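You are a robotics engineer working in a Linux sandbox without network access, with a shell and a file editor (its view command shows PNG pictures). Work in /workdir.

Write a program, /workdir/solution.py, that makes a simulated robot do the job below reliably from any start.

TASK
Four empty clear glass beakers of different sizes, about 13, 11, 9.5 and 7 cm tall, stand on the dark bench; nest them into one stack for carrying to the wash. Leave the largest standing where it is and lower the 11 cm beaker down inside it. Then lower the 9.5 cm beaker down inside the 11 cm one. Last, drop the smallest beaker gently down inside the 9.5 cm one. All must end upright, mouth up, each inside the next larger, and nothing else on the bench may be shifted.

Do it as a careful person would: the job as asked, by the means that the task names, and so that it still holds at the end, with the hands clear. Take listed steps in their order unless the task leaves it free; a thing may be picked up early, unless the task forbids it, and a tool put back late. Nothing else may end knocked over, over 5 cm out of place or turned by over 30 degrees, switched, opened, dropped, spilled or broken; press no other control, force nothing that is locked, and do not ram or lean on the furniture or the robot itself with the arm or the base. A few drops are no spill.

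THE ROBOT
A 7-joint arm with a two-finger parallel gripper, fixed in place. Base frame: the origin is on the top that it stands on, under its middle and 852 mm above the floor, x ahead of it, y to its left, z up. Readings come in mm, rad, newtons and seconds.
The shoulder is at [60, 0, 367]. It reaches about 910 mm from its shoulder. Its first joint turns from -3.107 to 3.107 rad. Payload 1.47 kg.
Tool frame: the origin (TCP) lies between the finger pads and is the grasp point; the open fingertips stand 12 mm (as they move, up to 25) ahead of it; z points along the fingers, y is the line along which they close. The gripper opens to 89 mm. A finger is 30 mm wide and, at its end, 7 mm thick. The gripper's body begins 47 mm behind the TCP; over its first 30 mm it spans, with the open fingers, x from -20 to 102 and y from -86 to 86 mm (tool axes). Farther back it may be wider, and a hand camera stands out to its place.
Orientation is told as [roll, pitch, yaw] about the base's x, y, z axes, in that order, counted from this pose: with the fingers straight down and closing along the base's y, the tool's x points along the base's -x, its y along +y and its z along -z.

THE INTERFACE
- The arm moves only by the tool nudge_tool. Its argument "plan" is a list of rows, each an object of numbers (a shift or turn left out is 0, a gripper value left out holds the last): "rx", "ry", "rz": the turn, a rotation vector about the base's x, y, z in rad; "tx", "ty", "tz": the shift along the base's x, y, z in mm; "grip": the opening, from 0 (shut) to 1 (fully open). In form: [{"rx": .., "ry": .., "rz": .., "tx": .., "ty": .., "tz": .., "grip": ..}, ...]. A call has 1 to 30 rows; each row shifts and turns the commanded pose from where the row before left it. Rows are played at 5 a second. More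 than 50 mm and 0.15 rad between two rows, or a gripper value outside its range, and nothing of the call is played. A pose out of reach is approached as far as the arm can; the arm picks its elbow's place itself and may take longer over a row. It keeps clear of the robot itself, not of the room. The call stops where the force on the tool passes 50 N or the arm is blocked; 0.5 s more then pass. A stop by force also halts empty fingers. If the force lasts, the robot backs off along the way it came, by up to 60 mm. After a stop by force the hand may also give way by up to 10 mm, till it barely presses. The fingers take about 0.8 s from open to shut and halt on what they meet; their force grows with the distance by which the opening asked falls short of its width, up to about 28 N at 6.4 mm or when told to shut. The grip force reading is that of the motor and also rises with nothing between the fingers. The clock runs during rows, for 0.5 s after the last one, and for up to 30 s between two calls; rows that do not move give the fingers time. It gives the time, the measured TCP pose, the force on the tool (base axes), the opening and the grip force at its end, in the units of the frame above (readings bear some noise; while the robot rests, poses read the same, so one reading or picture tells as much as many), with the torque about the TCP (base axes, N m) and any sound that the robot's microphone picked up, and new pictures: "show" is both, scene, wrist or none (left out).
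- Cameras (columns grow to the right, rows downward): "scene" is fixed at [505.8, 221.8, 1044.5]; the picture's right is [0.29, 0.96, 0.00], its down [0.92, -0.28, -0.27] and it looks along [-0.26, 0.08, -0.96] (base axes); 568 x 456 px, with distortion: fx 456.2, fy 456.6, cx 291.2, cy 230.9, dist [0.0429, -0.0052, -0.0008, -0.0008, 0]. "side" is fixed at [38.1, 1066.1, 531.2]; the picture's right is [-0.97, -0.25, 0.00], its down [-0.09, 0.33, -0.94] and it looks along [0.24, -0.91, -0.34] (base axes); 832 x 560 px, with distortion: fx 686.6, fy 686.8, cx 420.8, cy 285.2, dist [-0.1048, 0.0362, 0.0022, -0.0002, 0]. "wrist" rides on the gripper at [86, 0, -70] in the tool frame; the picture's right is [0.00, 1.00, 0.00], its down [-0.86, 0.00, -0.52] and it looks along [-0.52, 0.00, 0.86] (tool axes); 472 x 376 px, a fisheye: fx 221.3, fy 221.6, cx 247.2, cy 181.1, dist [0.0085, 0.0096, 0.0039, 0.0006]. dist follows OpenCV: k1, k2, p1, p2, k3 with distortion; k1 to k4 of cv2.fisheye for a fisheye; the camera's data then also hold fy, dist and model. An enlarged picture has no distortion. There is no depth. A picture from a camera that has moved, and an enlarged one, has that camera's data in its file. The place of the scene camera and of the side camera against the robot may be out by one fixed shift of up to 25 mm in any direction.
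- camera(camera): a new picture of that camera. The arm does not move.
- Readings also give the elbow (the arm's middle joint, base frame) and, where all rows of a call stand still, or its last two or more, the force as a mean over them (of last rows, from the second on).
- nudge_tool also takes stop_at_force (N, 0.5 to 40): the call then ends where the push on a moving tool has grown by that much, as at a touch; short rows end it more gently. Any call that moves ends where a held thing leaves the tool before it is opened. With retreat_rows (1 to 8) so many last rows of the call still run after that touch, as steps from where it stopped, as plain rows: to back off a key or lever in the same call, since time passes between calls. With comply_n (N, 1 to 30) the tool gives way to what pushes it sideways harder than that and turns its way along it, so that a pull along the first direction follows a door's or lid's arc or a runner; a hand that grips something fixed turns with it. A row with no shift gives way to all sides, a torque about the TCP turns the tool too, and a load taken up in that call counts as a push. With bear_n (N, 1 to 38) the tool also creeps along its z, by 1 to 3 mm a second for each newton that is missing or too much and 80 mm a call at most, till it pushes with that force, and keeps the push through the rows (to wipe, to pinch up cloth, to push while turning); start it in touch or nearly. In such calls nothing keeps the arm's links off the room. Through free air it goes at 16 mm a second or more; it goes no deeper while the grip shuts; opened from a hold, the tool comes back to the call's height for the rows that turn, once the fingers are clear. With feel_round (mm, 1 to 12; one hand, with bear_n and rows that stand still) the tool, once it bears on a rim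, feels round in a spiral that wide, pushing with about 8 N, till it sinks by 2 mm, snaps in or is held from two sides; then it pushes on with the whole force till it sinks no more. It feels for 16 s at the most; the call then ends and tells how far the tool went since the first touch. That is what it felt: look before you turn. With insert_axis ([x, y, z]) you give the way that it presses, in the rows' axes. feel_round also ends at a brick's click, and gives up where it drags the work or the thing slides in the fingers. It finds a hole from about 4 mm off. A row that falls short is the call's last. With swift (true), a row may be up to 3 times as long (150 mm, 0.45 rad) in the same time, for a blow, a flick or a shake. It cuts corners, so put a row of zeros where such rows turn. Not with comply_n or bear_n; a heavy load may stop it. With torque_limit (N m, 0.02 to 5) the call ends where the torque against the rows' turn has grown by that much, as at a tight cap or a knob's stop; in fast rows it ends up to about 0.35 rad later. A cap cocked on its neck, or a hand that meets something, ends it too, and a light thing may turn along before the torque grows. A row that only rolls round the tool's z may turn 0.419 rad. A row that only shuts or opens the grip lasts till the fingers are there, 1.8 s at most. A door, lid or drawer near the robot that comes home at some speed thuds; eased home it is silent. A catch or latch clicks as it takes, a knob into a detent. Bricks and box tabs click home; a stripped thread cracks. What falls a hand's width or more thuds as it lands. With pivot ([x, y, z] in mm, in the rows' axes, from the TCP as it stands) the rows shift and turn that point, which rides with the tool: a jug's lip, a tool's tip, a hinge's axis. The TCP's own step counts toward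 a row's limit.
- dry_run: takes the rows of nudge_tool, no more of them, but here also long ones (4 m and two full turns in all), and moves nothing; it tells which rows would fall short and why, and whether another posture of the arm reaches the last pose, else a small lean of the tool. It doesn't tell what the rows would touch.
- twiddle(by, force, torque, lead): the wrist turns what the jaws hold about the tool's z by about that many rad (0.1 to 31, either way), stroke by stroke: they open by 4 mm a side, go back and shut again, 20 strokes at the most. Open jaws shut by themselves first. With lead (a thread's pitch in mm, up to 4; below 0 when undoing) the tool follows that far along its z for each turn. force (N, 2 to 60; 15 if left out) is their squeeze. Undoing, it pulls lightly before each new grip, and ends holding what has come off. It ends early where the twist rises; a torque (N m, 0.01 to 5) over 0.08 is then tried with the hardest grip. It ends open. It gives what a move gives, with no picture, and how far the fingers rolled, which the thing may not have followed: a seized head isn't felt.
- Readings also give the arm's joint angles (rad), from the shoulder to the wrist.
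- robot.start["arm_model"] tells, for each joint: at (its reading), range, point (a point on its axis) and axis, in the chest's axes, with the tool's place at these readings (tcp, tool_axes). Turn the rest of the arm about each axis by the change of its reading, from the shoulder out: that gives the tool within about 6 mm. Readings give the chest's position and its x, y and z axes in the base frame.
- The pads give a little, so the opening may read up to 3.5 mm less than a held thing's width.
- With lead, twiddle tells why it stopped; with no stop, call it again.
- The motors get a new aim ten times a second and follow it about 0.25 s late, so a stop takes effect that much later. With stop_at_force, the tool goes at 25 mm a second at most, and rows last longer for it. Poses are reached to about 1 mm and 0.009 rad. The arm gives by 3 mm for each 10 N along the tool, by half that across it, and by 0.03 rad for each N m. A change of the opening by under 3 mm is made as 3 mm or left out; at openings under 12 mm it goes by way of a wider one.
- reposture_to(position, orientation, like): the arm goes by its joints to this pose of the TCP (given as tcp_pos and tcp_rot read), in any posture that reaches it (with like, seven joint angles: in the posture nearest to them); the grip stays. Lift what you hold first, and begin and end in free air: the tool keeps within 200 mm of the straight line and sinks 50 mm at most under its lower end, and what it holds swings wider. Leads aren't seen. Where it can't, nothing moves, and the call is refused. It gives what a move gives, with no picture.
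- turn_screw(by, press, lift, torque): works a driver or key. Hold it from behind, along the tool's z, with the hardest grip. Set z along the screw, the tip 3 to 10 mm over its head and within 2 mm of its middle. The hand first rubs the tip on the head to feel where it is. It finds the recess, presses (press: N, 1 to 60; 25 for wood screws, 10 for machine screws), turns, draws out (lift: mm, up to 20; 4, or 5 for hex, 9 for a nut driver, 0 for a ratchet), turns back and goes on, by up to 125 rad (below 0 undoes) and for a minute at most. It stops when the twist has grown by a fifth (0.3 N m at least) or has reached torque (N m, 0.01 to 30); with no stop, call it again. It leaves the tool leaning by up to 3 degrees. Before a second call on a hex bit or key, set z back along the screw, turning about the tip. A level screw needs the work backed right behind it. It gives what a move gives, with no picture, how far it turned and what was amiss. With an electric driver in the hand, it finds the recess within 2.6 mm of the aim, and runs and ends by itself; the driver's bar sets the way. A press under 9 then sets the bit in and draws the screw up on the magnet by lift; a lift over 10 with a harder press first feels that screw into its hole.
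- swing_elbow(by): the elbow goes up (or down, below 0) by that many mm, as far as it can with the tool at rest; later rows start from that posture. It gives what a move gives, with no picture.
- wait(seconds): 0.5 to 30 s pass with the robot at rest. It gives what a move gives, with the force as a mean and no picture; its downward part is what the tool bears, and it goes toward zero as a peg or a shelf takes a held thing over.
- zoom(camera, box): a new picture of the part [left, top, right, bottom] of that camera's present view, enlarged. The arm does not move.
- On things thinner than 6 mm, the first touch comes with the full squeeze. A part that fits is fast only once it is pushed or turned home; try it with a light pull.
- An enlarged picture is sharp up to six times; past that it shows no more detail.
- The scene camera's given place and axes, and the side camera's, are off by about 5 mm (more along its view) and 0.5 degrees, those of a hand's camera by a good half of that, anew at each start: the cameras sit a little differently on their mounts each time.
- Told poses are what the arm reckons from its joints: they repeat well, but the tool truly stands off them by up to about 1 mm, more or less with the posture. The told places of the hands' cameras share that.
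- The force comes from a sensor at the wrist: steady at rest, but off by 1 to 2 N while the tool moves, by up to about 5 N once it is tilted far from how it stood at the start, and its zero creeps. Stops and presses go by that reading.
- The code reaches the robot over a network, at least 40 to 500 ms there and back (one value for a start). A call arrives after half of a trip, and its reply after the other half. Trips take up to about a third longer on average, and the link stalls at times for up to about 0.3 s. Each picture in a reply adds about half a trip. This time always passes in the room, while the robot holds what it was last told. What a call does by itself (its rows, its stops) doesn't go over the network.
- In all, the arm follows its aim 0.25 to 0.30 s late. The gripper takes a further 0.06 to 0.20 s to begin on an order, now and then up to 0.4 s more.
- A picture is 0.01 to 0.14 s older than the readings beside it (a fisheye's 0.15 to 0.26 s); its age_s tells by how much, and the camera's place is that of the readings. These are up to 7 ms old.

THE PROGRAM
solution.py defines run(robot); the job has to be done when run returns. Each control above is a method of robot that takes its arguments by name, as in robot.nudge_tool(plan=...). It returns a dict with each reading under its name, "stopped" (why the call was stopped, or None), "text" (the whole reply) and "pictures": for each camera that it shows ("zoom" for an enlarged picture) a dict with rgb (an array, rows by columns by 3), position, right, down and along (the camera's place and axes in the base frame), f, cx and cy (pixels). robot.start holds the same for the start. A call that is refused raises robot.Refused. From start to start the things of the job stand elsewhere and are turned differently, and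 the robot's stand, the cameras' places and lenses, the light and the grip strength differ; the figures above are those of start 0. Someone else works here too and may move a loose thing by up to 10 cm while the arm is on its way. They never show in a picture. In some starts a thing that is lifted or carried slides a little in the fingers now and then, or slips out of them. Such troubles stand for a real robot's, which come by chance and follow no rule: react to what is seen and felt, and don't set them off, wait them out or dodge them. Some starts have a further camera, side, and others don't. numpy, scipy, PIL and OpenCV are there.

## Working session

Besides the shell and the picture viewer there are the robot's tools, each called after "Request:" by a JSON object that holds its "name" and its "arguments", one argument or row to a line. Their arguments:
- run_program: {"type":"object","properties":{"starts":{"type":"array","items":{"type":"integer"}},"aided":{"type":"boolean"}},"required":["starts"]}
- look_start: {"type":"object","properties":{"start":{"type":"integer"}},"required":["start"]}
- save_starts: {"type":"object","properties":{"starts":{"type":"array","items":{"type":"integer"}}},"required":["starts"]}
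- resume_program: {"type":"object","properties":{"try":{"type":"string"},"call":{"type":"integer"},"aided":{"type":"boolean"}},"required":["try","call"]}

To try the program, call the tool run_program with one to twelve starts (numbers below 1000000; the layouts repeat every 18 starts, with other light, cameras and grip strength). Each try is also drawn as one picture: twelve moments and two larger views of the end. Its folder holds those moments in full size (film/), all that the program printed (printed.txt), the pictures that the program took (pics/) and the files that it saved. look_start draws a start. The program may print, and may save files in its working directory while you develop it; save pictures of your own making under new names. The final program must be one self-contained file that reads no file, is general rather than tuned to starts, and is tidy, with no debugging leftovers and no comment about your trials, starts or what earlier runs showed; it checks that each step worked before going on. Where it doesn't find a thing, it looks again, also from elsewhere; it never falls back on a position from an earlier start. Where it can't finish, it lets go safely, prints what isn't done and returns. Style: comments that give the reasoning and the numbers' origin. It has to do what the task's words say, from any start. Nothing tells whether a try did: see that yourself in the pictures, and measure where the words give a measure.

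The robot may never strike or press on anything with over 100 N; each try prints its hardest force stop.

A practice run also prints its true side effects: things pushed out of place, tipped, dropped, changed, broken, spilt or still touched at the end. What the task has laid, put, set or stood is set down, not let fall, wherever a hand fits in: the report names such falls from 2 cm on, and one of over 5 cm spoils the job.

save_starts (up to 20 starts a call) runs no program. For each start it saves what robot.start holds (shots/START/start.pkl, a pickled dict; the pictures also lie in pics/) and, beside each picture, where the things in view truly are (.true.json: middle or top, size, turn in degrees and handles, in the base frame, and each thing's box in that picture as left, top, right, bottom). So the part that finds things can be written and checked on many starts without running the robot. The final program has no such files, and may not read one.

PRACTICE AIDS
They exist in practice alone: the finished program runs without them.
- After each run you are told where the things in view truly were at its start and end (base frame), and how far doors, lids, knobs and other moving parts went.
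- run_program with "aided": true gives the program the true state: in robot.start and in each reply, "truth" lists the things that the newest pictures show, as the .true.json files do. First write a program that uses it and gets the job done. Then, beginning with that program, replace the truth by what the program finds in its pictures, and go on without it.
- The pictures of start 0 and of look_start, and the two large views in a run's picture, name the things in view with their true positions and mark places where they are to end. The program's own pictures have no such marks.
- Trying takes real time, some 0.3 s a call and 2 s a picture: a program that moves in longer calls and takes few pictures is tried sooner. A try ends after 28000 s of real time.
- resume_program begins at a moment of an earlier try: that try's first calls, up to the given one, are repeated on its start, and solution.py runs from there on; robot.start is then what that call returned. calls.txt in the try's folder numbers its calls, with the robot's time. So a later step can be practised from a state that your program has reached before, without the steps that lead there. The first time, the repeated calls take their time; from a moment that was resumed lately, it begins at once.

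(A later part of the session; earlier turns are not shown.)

View /workdir/runs/030_start1014/film.png

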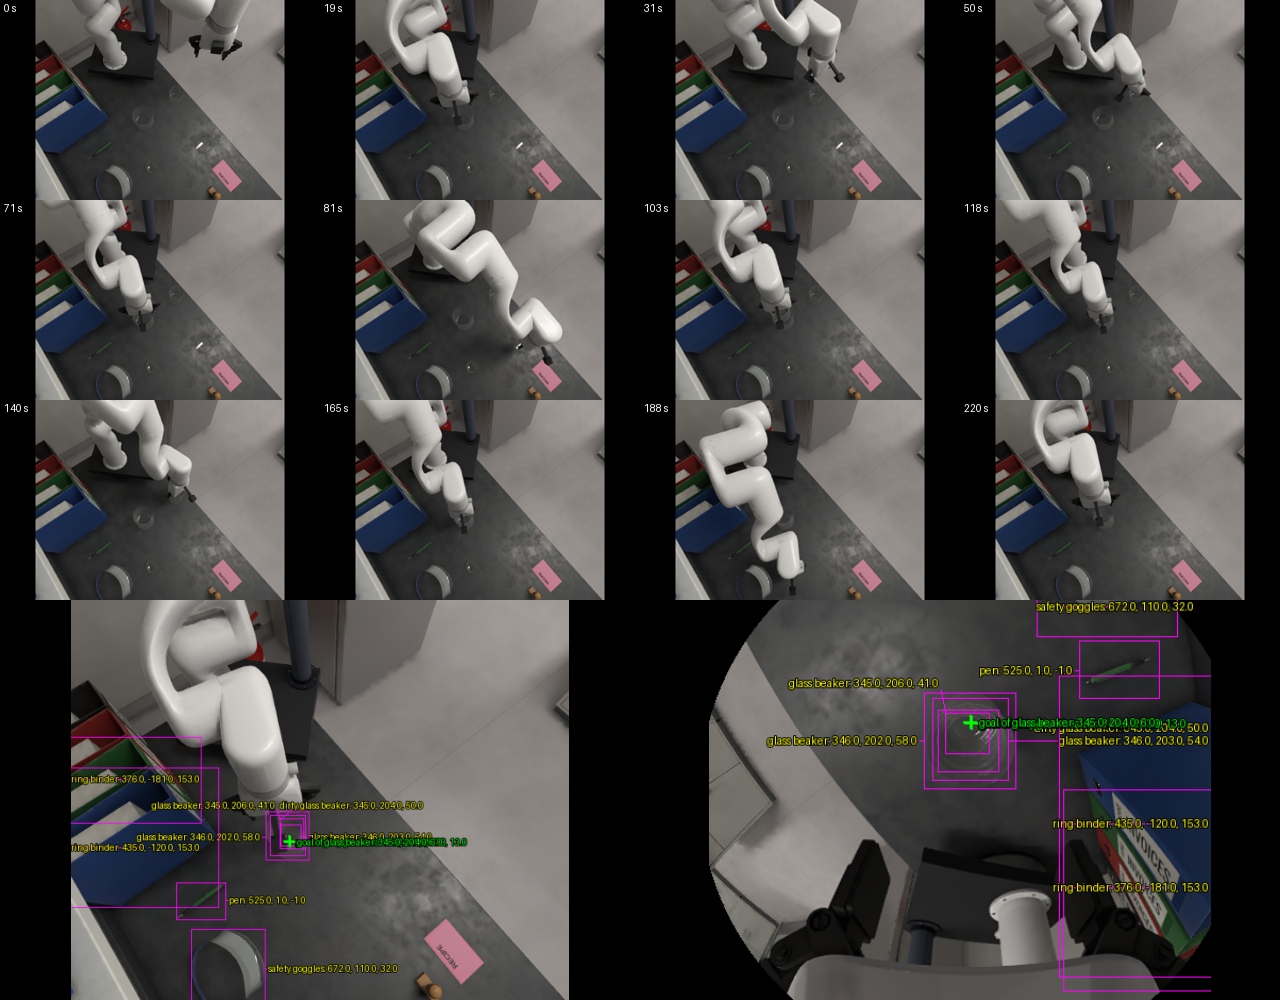

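Request:
{"name": "run_program", "arguments": {
  "starts": [1020,1021,1022,1023,1024,1025,2028,2029,2030,2031,2032,2033]
}}

```text
start 1020: the program ran to its end; ended at 211 s after 118 calls; force stops 0; side effects: none; picture: runs/031_start1020/film.png
truly, at the start (base frame, mm): glass beaker middle [472.0, 485.0, 50.0], turned -155.0 degrees; beaker top [482.0, 227.0, -2.0], turned -99.0 degrees; dirty glass beaker middle [237.0, 221.0, 42.0], turned 176.0 degrees; beaker top [472.0, 485.0, -2.0], turned -155.0 degrees; glass beaker middle [604.0, 356.0, 29.0], turned -19.0 degrees; dirty beaker top [237.0, 221.0, -2.0], turned 176.0 degrees; glass beaker middle [482.0, 227.0, 58.0], turned -99.0 degrees
truly, at the end (base frame, mm): glass beaker middle [481.0, 227.0, 54.0], turned -176.0 degrees; beaker top [481.0, 227.0, -2.0], turned -99.0 degrees; dirty glass beaker middle [481.0, 227.0, 50.0], turned 153.0 degrees; beaker top [481.0, 227.0, 2.0], turned -176.0 degrees; glass beaker middle [481.0, 232.0, 41.0], turned -25.0 degrees; dirty beaker top [481.0, 228.0, 6.0], turned 153.0 degrees; glass beaker middle [481.0, 227.0, 58.0], turned -99.0 degrees; safety goggles middle [658.0, 104.0, 32.0], turned -133.0 degrees; pen middle [514.0, -8.0, -1.0], turned -43.0 degrees; ring binder middle [427.0, -132.0, 153.0], turned -133.0 degrees; stapler arm middle [818.0, 321.0, 36.0], turned to -0.0 degrees (shut 0.0, open 9.0); rubber stamp middle [747.0, 457.0, 33.0], turned -133.0 degrees; stapler middle [819.0, 323.0, 10.0], turned -113.0 degrees
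truly, parts that move: stapler arm turns from 0 (shut) to 9 (open) degrees: -0 at the start, -0 to -0 on the way, -0 at the end; sixth assay bench cabinet top drawer slides from 0 (shut) to 430 (open) mm: 0 at the start, 0 to 0 on the way, 0 at the end
All four beakers stand nested.

start 1021: the program ran to its end; ended at 178 s after 116 calls; force stops 0; side effects: none; picture: runs/031_start1021/film.png
truly, at the start (base frame, mm): glass beaker middle [263.0, 442.0, 55.0], turned -122.0 degrees; beaker top [365.0, 194.0, 3.0], turned -65.0 degrees; dirty glass beaker middle [117.0, 265.0, 46.0], turned 39.0 degrees; beaker top [263.0, 442.0, 3.0], turned -122.0 degrees; glass beaker middle [468.0, 267.0, 34.0], turned 41.0 degrees; dirty beaker top [117.0, 265.0, 3.0], turned 39.0 degrees; glass beaker middle [365.0, 194.0, 63.0], turned -65.0 degrees; ring binder middle [433.0, -122.0, 158.0], turned -130.0 degrees; safety goggles middle [652.0, 125.0, 36.0], turned -130.0 degrees; pen middle [514.0, 6.0, 4.0], turned -40.0 degrees; ring binder middle [378.0, -187.0, 158.0], turned -130.0 degrees
truly, at the end (base frame, mm): glass beaker middle [364.0, 195.0, 59.0], turned -156.0 degrees; beaker top [365.0, 195.0, 3.0], turned -65.0 degrees; dirty glass beaker middle [364.0, 195.0, 54.0], turned -7.0 degrees; beaker top [364.0, 195.0, 7.0], turned -156.0 degrees; glass beaker middle [364.0, 195.0, 46.0], turned 41.0 degrees; dirty beaker top [364.0, 195.0, 11.0], turned -7.0 degrees; glass beaker middle [365.0, 195.0, 63.0], turned -65.0 degrees; ring binder middle [433.0, -122.0, 158.0], turned -130.0 degrees; safety goggles middle [652.0, 125.0, 36.0], turned -130.0 degrees; pen middle [514.0, 6.0, 4.0], turned -40.0 degrees; ring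 binder middle [378.0, -187.0, 158.0], turned -130.0 degrees; rubber stamp middle [582.0, 477.0, 38.0], turned -130.0 degrees
truly, parts that move: stapler arm turns from 0 (shut) to 9 (open) degrees: -0 at the start, -0 to -0 on the way, -0 at the end; sixth assay bench cabinet top drawer slides from 0 (shut) to 430 (open) mm: 0 at the start, 0 to 0 on the way, 0 at the end
All four beakers stand nested.

start 1022: the program ran to its end; ended at 245 s after 133 calls; force stops 0; side effects: none; picture: runs/031_start1022/film.png
truly, at the start (base frame, mm): glass beaker middle [429.0, 538.0, 47.0], turned 131.0 degrees; beaker top [352.0, 95.0, -4.0], turned -111.0 degrees; dirty glass beaker middle [285.0, 472.0, 39.0], turned -96.0 degrees; beaker top [429.0, 538.0, -4.0], turned 131.0 degrees; glass beaker middle [655.0, 286.0, 27.0], turned -29.0 degrees; dirty beaker top [285.0, 472.0, -4.0], turned -96.0 degrees; glass beaker middle [352.0, 95.0, 55.0], turned -111.0 degrees
truly, at the end (base frame, mm): glass beaker middle [352.0, 94.0, 51.0], turned 162.0 degrees; beaker top [352.0, 94.0, -4.0], turned -111.0 degrees; dirty glass beaker middle [352.0, 94.0, 47.0], turned -75.0 degrees; beaker top [352.0, 94.0, 0.0], turned 162.0 degrees; glass beaker middle [352.0, 97.0, 39.0], turned -50.0 degrees; dirty beaker top [352.0, 94.0, 4.0], turned -75.0 degrees; glass beaker middle [352.0, 94.0, 55.0], turned -111.0 degrees; ring binder middle [380.0, -124.0, 151.0], turned -138.0 degrees; ring binder middle [317.0, -181.0, 151.0], turned -138.0 degrees; pen middle [478.0, -9.0, -3.0], turned -48.0 degrees; safety goggles middle [632.0, 90.0, 29.0], turned -138.0 degrees; ring binder middle [254.0, -238.0, 151.0], turned -138.0 degrees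; ring binder middle [191.0, -295.0, 151.0], turned -138.0 degrees
truly, parts that move: stapler arm turns from 0 (shut) to 9 (open) degrees: -0 at the start, -0 to -0 on the way, -0 at the end; sixth assay bench cabinet top drawer slides from 0 (shut) to 430 (open) mm: 0 at the start, 0 to 0 on the way, 0 at the end
All four beakers stand nested.

start 1023: the program ran to its end; ended at 201 s after 120 calls; force stops 0; side effects: none; picture: runs/031_start1023/film.png
truly, at the start (base frame, mm): glass beaker middle [456.0, 504.0, 52.0], turned -145.0 degrees; beaker top [256.0, 123.0, 0.0], turned 121.0 degrees; dirty glass beaker middle [318.0, 571.0, 44.0], turned 141.0 degrees; beaker top [456.0, 504.0, 0.0], turned -145.0 degrees; glass beaker middle [518.0, 230.0, 31.0], turned 61.0 degrees; dirty beaker top [318.0, 571.0, 0.0], turned 141.0 degrees; glass beaker middle [256.0, 123.0, 60.0], turned 121.0 degrees; ring binder middle [402.0, -110.0, 155.0], turned -134.0 degrees; safety goggles middle [638.0, 121.0, 34.0], turned -134.0 degrees
truly, at the end (base frame, mm): glass beaker middle [255.0, 122.0, 56.0], turned -165.0 degrees; beaker top [255.0, 123.0, 0.0], turned 121.0 degrees; dirty glass beaker middle [255.0, 121.0, 52.0], turned 108.0 degrees; beaker top [255.0, 122.0, 4.0], turned -165.0 degrees; glass beaker middle [253.0, 121.0, 43.0], turned 67.0 degrees; dirty beaker top [255.0, 121.0, 8.0], turned 108.0 degrees; glass beaker middle [255.0, 123.0, 60.0], turned 121.0 degrees; ring binder middle [402.0, -110.0, 155.0], turned -134.0 degrees; ring binder middle [343.0, -171.0, 155.0], turned -134.0 degrees; ring binder middle [284.0, -233.0, 155.0], turned -134.0 degrees; pen middle [491.0, 12.0, 1.0], turned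 -44.0 degrees; ring binder middle [226.0, -294.0, 155.0], turned -134.0 degrees; safety goggles middle [638.0, 121.0, 34.0], turned -134.0 degrees
truly, parts that move: stapler arm turns from 0 (shut) to 9 (open) degrees: -0 at the start, -0 to -0 on the way, -0 at the end
All four beakers stand nested.

start 1024: the program ran to its end; ended at 200 s after 106 calls; force stops 0; side effects: none; picture: runs/031_start1024/film.png
truly, at the start (base frame, mm): glass beaker middle [542.0, 285.0, 54.0], turned -162.0 degrees; beaker top [319.0, 304.0, 2.0], turned -143.0 degrees; dirty glass beaker middle [364.0, 126.0, 46.0], turned 154.0 degrees; beaker top [542.0, 285.0, 2.0], turned -162.0 degrees; glass beaker middle [495.0, 387.0, 33.0], turned -29.0 degrees; dirty beaker top [364.0, 126.0, 2.0], turned 154.0 degrees; ring binder middle [446.0, -108.0, 157.0], turned -135.0 degrees; ring binder middle [386.0, -168.0, 157.0], turned -135.0 degrees; glass beaker middle [319.0, 304.0, 62.0], turned -143.0 degrees; ring binder middle [325.0, -228.0, 157.0], turned -135.0 degrees; pen middle [538.0, 12.0, 3.0], turned -45.0 degrees
truly, at the end (base frame, mm): glass beaker middle [318.0, 303.0, 58.0], turned -143.0 degrees; beaker top [319.0, 304.0, 2.0], turned -143.0 degrees; dirty glass beaker middle [319.0, 303.0, 54.0], turned 130.0 degrees; beaker top [318.0, 303.0, 6.0], turned -143.0 degrees; glass beaker middle [319.0, 303.0, 45.0], turned -20.0 degrees; dirty beaker top [319.0, 303.0, 10.0], turned 130.0 degrees; glass beaker middle [319.0, 304.0, 62.0], turned -143.0 degrees; rubber stamp middle [628.0, 453.0, 37.0], turned -135.0 degrees; ring binder middle [446.0, -108.0, 157.0], turned -135.0 degrees
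truly, parts that move: stapler arm turns from 0 (shut) to 9 (open) degrees: -0 at the start, -0 to -0 on the way, -0 at the end; sixth assay bench cabinet top drawer slides from 0 (shut) to 430 (open) mm: 0 at the start, 0 to 0 on the way, 0 at the end
All four beakers stand nested.

start 1025: the program ran to its end; ended at 274 s after 149 calls; force stops 0; side effects: none; picture: runs/031_start1025/film.png
truly, at the start (base frame, mm): glass beaker middle [264.0, 122.0, 55.0], turned 165.0 degrees; beaker top [366.0, -210.0, 3.0], turned 152.0 degrees; dirty glass beaker middle [488.0, -133.0, 47.0], turned -97.0 degrees; beaker top [264.0, 122.0, 3.0], turned 165.0 degrees; glass beaker middle [752.0, -229.0, 34.0], turned 156.0 degrees; dirty beaker top [488.0, -133.0, 3.0], turned -97.0 degrees; tip box middle [491.0, -364.0, 681.0], turned -178.0 degrees; glass beaker middle [366.0, -210.0, 63.0], turned 152.0 degrees; tip box middle [345.0, -378.0, 681.0], turned -176.0 degrees; tip box middle [639.0, -352.0, 681.0], turned -176.0 degrees
truly, at the end (base frame, mm): glass beaker middle [367.0, -210.0, 59.0], turned 100.0 degrees; beaker top [367.0, -210.0, 3.0], turned 152.0 degrees; dirty glass beaker middle [367.0, -210.0, 55.0], turned -115.0 degrees; beaker top [367.0, -210.0, 7.0], turned 100.0 degrees; glass beaker middle [365.0, -211.0, 46.0], turned 138.0 degrees; dirty beaker top [367.0, -210.0, 11.0], turned -115.0 degrees; glass beaker middle [367.0, -210.0, 63.0], turned 152.0 degrees; safety goggles middle [413.0, -383.0, 36.0], turned -175.0 degrees; pen middle [231.0, -369.0, 4.0], turned -85.0 degrees; ring binder middle [84.0, -401.0, 158.0], turned -175.0 degrees; stapler arm middle [678.0, -331.0, 40.0], turned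 to -0.0 degrees (shut 0.0, open 9.0); tip box middle [345.0, -378.0, 681.0], turned -176.0 degrees; stapler middle [680.0, -330.0, 15.0], turned -155.0 degrees; tip box middle [491.0, -364.0, 681.0], turned -178.0 degrees; ring binder middle [-1.0, -409.0, 158.0], turned -175.0 degrees; rubber stamp middle [713.0, -136.0, 38.0], turned -175.0 degrees
truly, parts that move: stapler arm turns from 0 (shut) to 9 (open) degrees: -0 at the start, -0 to -0 on the way, -0 at the end; gel imager power switch turns from -10 (shut) to 10 (open) degrees: 10 at the start, 10 to 10 on the way, 10 at the end; sixth assay bench cabinet top drawer slides from 0 (shut) to 430 (open) mm: 0 at the start, 0 to 0 on the way, 0 at the end; gel imager drawer slides from 0 (shut) to 170 (open) mm: 0 at the start, 0 to 0 on the way, 0 at the end; fifth assay bench cabinet drawer slides from 0 (shut) to 430 (open) mm: 0 at the start, 0 to 0 on the way, 0 at the end
All four beakers stand nested.

start 2028: the program ran to its end; ended at 230 s after 119 calls; force stops 0; side effects: none; picture: runs/031_start2028/film.png
truly, at the start (base frame, mm): glass beaker middle [472.0, 486.0, 53.0], turned -155.0 degrees; beaker top [481.0, 227.0, 1.0], turned -99.0 degrees; dirty glass beaker middle [237.0, 221.0, 45.0], turned 176.0 degrees; beaker top [472.0, 486.0, 1.0], turned -155.0 degrees; glass beaker middle [604.0, 356.0, 32.0], turned -19.0 degrees; dirty beaker top [237.0, 221.0, 1.0], turned 176.0 degrees; glass beaker middle [481.0, 227.0, 61.0], turned -99.0 degrees; tip box middle [702.0, 171.0, 679.0], turned -135.0 degrees
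truly, at the end (base frame, mm): glass beaker middle [480.0, 227.0, 57.0], turned -176.0 degrees; beaker top [481.0, 227.0, 1.0], turned -99.0 degrees; dirty glass beaker middle [480.0, 227.0, 53.0], turned 155.0 degrees; beaker top [480.0, 227.0, 5.0], turned -176.0 degrees; glass beaker middle [479.0, 228.0, 44.0], turned -25.0 degrees; dirty beaker top [480.0, 227.0, 9.0], turned 155.0 degrees; glass beaker middle [481.0, 227.0, 61.0], turned -99.0 degrees; safety goggles middle [658.0, 104.0, 35.0], turned -133.0 degrees; pen middle [514.0, -8.0, 2.0], turned -43.0 degrees; ring binder middle [427.0, -132.0, 156.0], turned -133.0 degrees; stapler arm middle [818.0, 322.0, 38.0], turned to -0.0 degrees (shut 0.0, open 9.0); rubber stamp middle [747.0, 457.0, 36.0], turned -133.0 degrees; stapler middle [819.0, 323.0, 13.0], turned -113.0 degrees; tip box middle [702.0, 171.0, 679.0], turned -135.0 degrees
truly, parts that move: stapler arm turns from 0 (shut) to 9 (open) degrees: -0 at the start, -0 to -0 on the way, -0 at the end; sixth assay bench cabinet top drawer slides from 0 (shut) to 430 (open) mm: 0 at the start, 0 to 0 on the way, 0 at the end
All four beakers stand nested.

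start 2029: the program ran to its end; ended at 197 s after 117 calls; force stops 0; side effects: none; picture: runs/031_start2029/film.png
truly, at the start (base frame, mm): glass beaker middle [263.0, 442.0, 52.0], turned -122.0 degrees; beaker top [365.0, 194.0, 0.0], turned -65.0 degrees; dirty glass beaker middle [117.0, 265.0, 44.0], turned 39.0 degrees; beaker top [263.0, 442.0, 0.0], turned -122.0 degrees; glass beaker middle [468.0, 267.0, 31.0], turned 41.0 degrees; dirty beaker top [117.0, 265.0, 0.0], turned 39.0 degrees; glass beaker middle [365.0, 194.0, 60.0], turned -65.0 degrees
truly, at the end (base frame, mm): glass beaker middle [365.0, 194.0, 56.0], turned -154.0 degrees; beaker top [365.0, 194.0, 0.0], turned -65.0 degrees; dirty glass beaker middle [365.0, 194.0, 52.0], turned -6.0 degrees; beaker top [365.0, 194.0, 4.0], turned -154.0 degrees; glass beaker middle [366.0, 194.0, 43.0], turned 41.0 degrees; dirty beaker top [365.0, 194.0, 8.0], turned -6.0 degrees; glass beaker middle [365.0, 194.0, 60.0], turned -65.0 degrees; ring binder middle [433.0, -122.0, 155.0], turned -130.0 degrees; safety goggles middle [652.0, 125.0, 33.0], turned -130.0 degrees; pen middle [514.0, 6.0, 1.0], turned -40.0 degrees; ring binder middle [378.0, -187.0, 155.0], turned -130.0 degrees; rubber stamp middle [582.0, 477.0, 35.0], turned -130.0 degrees
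truly, parts that move: stapler arm turns from 0 (shut) to 9 (open) degrees: -0 at the start, -0 to -0 on the way, -0 at the end; sixth assay bench cabinet top drawer slides from 0 (shut) to 430 (open) mm: 0 at the start, 0 to 0 on the way, 0 at the end
All four beakers stand nested.

start 2030: the program ran to its end; ended at 240 s after 128 calls; force stops 0; side effects: none; picture: runs/031_start2030/film.png
truly, at the start (base frame, mm): glass beaker middle [429.0, 538.0, 49.0], turned 131.0 degrees; beaker top [352.0, 95.0, -3.0], turned -111.0 degrees; dirty glass beaker middle [285.0, 472.0, 40.0], turned -96.0 degrees; beaker top [429.0, 538.0, -3.0], turned 131.0 degrees; glass beaker middle [655.0, 286.0, 28.0], turned -29.0 degrees; dirty beaker top [285.0, 472.0, -3.0], turned -96.0 degrees; glass beaker middle [352.0, 95.0, 57.0], turned -111.0 degrees; safety goggles middle [632.0, 90.0, 30.0], turned -138.0 degrees
truly, at the end (base frame, mm): glass beaker middle [351.0, 93.0, 53.0], turned 163.0 degrees; beaker top [352.0, 94.0, -3.0], turned -111.0 degrees; dirty glass beaker middle [352.0, 93.0, 48.0], turned -75.0 degrees; beaker top [351.0, 93.0, 1.0], turned 163.0 degrees; glass beaker middle [352.0, 95.0, 40.0], turned -52.0 degrees; dirty beaker top [352.0, 93.0, 5.0], turned -75.0 degrees; glass beaker middle [352.0, 94.0, 57.0], turned -111.0 degrees; ring binder middle [380.0, -124.0, 152.0], turned -138.0 degrees; ring binder middle [317.0, -181.0, 152.0], turned -138.0 degrees; pen middle [478.0, -9.0, -2.0], turned -48.0 degrees; ring binder middle [254.0, -238.0, 152.0], turned -138.0 degrees; safety goggles middle [632.0, 90.0, 30.0], turned -138.0 degrees; ring binder middle [191.0, -295.0, 152.0], turned -138.0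 degrees; tip box middle [574.0, 53.0, 675.0], turned -138.0 degrees
truly, parts that move: stapler arm turns from 0 (shut) to 9 (open) degrees: -0 at the start, -0 to -0 on the way, -0 at the end; sixth assay bench cabinet top drawer slides from 0 (shut) to 430 (open) mm: 0 at the start, 0 to 0 on the way, 0 at the end
All four beakers stand nested.

start 2031: the program ran to its end; ended at 208 s after 119 calls; force stops 0; side effects: none; picture: runs/031_start2031/film.png
truly, at the start (base frame, mm): glass beaker middle [456.0, 504.0, 47.0], turned -145.0 degrees; beaker top [256.0, 123.0, -5.0], turned 121.0 degrees; dirty glass beaker middle [318.0, 571.0, 39.0], turned 141.0 degrees; beaker top [456.0, 504.0, -5.0], turned -145.0 degrees; glass beaker middle [518.0, 230.0, 26.0], turned 61.0 degrees; dirty beaker top [318.0, 571.0, -5.0], turned 141.0 degrees
truly, at the end (base frame, mm): glass beaker middle [255.0, 124.0, 51.0], turned -165.0 degrees; beaker top [256.0, 123.0, -5.0], turned 121.0 degrees; dirty glass beaker middle [254.0, 124.0, 47.0], turned 109.0 degrees; beaker top [255.0, 124.0, -1.0], turned -165.0 degrees; glass beaker middle [251.0, 125.0, 38.0], turned 63.0 degrees; dirty beaker top [254.0, 124.0, 3.0], turned 109.0 degrees; glass beaker middle [256.0, 123.0, 55.0], turned 121.0 degrees; ring binder middle [402.0, -110.0, 150.0], turned -134.0 degrees; ring binder middle [343.0, -171.0, 150.0], turned -134.0 degrees; ring binder middle [284.0, -233.0, 150.0], turned -134.0 degrees; pen middle [491.0, 12.0, -4.0], turned -44.0 degrees; ring binder middle [226.0, -294.0, 150.0], turned -134.0 degrees; safety goggles middle [638.0, 121.0, 29.0], turned -134.0 degrees
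truly, parts that move: stapler arm turns from 0 (shut) to 9 (open) degrees: -0 at the start, -0 to -0 on the way, -0 at the end; sixth assay bench cabinet top drawer slides from 0 (shut) to 430 (open) mm: 0 at the start, 0 to 0 on the way, 0 at the end
All four beakers stand nested.

start 2032: the program ran to its end; ended at 175 s after 111 calls; force stops 0; side effects: none; picture: runs/031_start2032/film.png
truly, at the start (base frame, mm): glass beaker middle [542.0, 285.0, 46.0], turned -162.0 degrees; beaker top [319.0, 304.0, -6.0], turned -143.0 degrees; dirty glass beaker middle [364.0, 126.0, 38.0], turned 154.0 degrees; beaker top [542.0, 285.0, -6.0], turned -162.0 degrees; glass beaker middle [495.0, 387.0, 25.0], turned -29.0 degrees; dirty beaker top [364.0, 126.0, -6.0], turned 154.0 degrees; ring binder middle [446.0, -108.0, 149.0], turned -135.0 degrees; ring binder middle [386.0, -168.0, 149.0], turned -135.0 degrees; glass beaker middle [319.0, 304.0, 54.0], turned -143.0 degrees
truly, at the end (base frame, mm): glass beaker middle [319.0, 304.0, 50.0], turned -143.0 degrees; beaker top [319.0, 304.0, -6.0], turned -143.0 degrees; dirty glass beaker middle [318.0, 304.0, 46.0], turned 112.0 degrees; beaker top [319.0, 304.0, -2.0], turned -143.0 degrees; glass beaker middle [319.0, 303.0, 37.0], turned -23.0 degrees; dirty beaker top [318.0, 304.0, 2.0], turned 112.0 degrees; glass beaker middle [319.0, 304.0, 54.0], turned -143.0 degrees; rubber stamp middle [628.0, 453.0, 29.0], turned -135.0 degrees; ring binder middle [446.0, -108.0, 149.0], turned -135.0 degrees
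truly, parts that move: stapler arm turns from 0 (shut) to 9 (open) degrees: -0 at the start, -0 to -0 on the way, -0 at the end
All four beakers stand nested.

start 2033: the program ran to its end; ended at 325 s after 146 calls; force stops 0; side effects: none; picture: runs/031_start2033/film.png
truly, at the start (base frame, mm): glass beaker middle [355.0, 230.0, 49.0], turned 165.0 degrees; beaker top [457.0, -102.0, -2.0], turned 152.0 degrees; dirty glass beaker middle [579.0, -24.0, 41.0], turned -97.0 degrees; beaker top [355.0, 230.0, -2.0], turned 165.0 degrees; glass beaker middle [843.0, -121.0, 29.0], turned 156.0 degrees; dirty beaker top [579.0, -24.0, -2.0], turned -97.0 degrees
truly, at the end (base frame, mm): glass beaker middle [456.0, -102.0, 53.0], turned 112.0 degrees; beaker top [457.0, -102.0, -2.0], turned 152.0 degrees; dirty glass beaker middle [456.0, -102.0, 49.0], turned -106.0 degrees; beaker top [456.0, -102.0, 2.0], turned 112.0 degrees; glass beaker middle [457.0, -102.0, 41.0], turned -157.0 degrees; dirty beaker top [456.0, -102.0, 6.0], turned -106.0 degrees; glass beaker middle [457.0, -102.0, 57.0], turned 152.0 degrees; safety goggles middle [504.0, -275.0, 31.0], turned -175.0 degrees; pen middle [322.0, -260.0, -1.0], turned -85.0 degrees; ring binder middle [175.0, -293.0, 153.0], turned -175.0 degrees; stapler arm middle [769.0, -222.0, 35.0], turned to -0.0 degrees (shut 0.0, open 9.0); tip box middle [436.0, -269.0, 676.0], turned -176.0 degrees; stapler middle [771.0, -222.0, 10.0], turned -155.0 degrees; ring binder middle [90.0, -300.0, 153.0], turned -175.0 degrees; tip box middle [582.0, -255.0, 676.0], turned -178.0 degrees; rubber stamp middle [804.0, -28.0, 33.0], turned -175.0 degrees
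truly, parts that move: stapler arm turns from 0 (shut) to 9 (open) degrees: -0 at the start, -0 to -0 on the way, -0 at the end; sixth assay bench cabinet top drawer slides from 0 (shut) to 430 (open) mm: 0 at the start, 0 to 0 on the way, 0 at the end; fifth assay bench cabinet drawer slides from 0 (shut) to 430 (open) mm: 0 at the start, 0 to 0 on the way, 0 at the end; gel imager drawer slides from 0 (shut) to 170 (open) mm: 0 at the start, 0 to 0 on the way, 0 at the end
Setback: the fingers found no firm hold on the 9.5 cm beaker.
All four beakers stand nested.
```

```bash
cd /workdir && md5sum solution.py runs/03[01]*/solution.py | awk '{print $1}' | uniq -c; cat runs/03[01]*/printed.txt | sort | uniq -c; grep -c "DEBUG\|truth\|open(" solution.py; tail -22 solution.py
```

```text
     25 9d734a2bd79dca1c803ae28039b29152
     24 All four beakers stand nested.
      1 Setback: the fingers found no firm hold on the 9.5 cm beaker.
0
        self.hover(self.feet[0] + HEIGHT[0] * UP, SURVEY_LEVEL)


def run(robot):
    job = Nesting(robot)
    # Each new attempt favours another side to look and grip from.
    for roll in (0.4, -0.5, 1.2) * 4:
        job.roll = roll
        try:
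            job.work()
            print("All four beakers stand nested.")
            return
        except (Trouble, robot.Refused) as trouble:
            print(f"Setback: {trouble}.")
        if job.arm.bumps >= 3:  # do not keep running into the same thing
            break
    try:
        job.recover()
    except (Trouble, robot.Refused) as trouble:
        print(f"The hand could not be cleared: {trouble}.")
    for k in range(job.nested + 1, 4):
        print(f"Not done: the {NAME[k]} is not in the {NAME[k - 1]}.")
```

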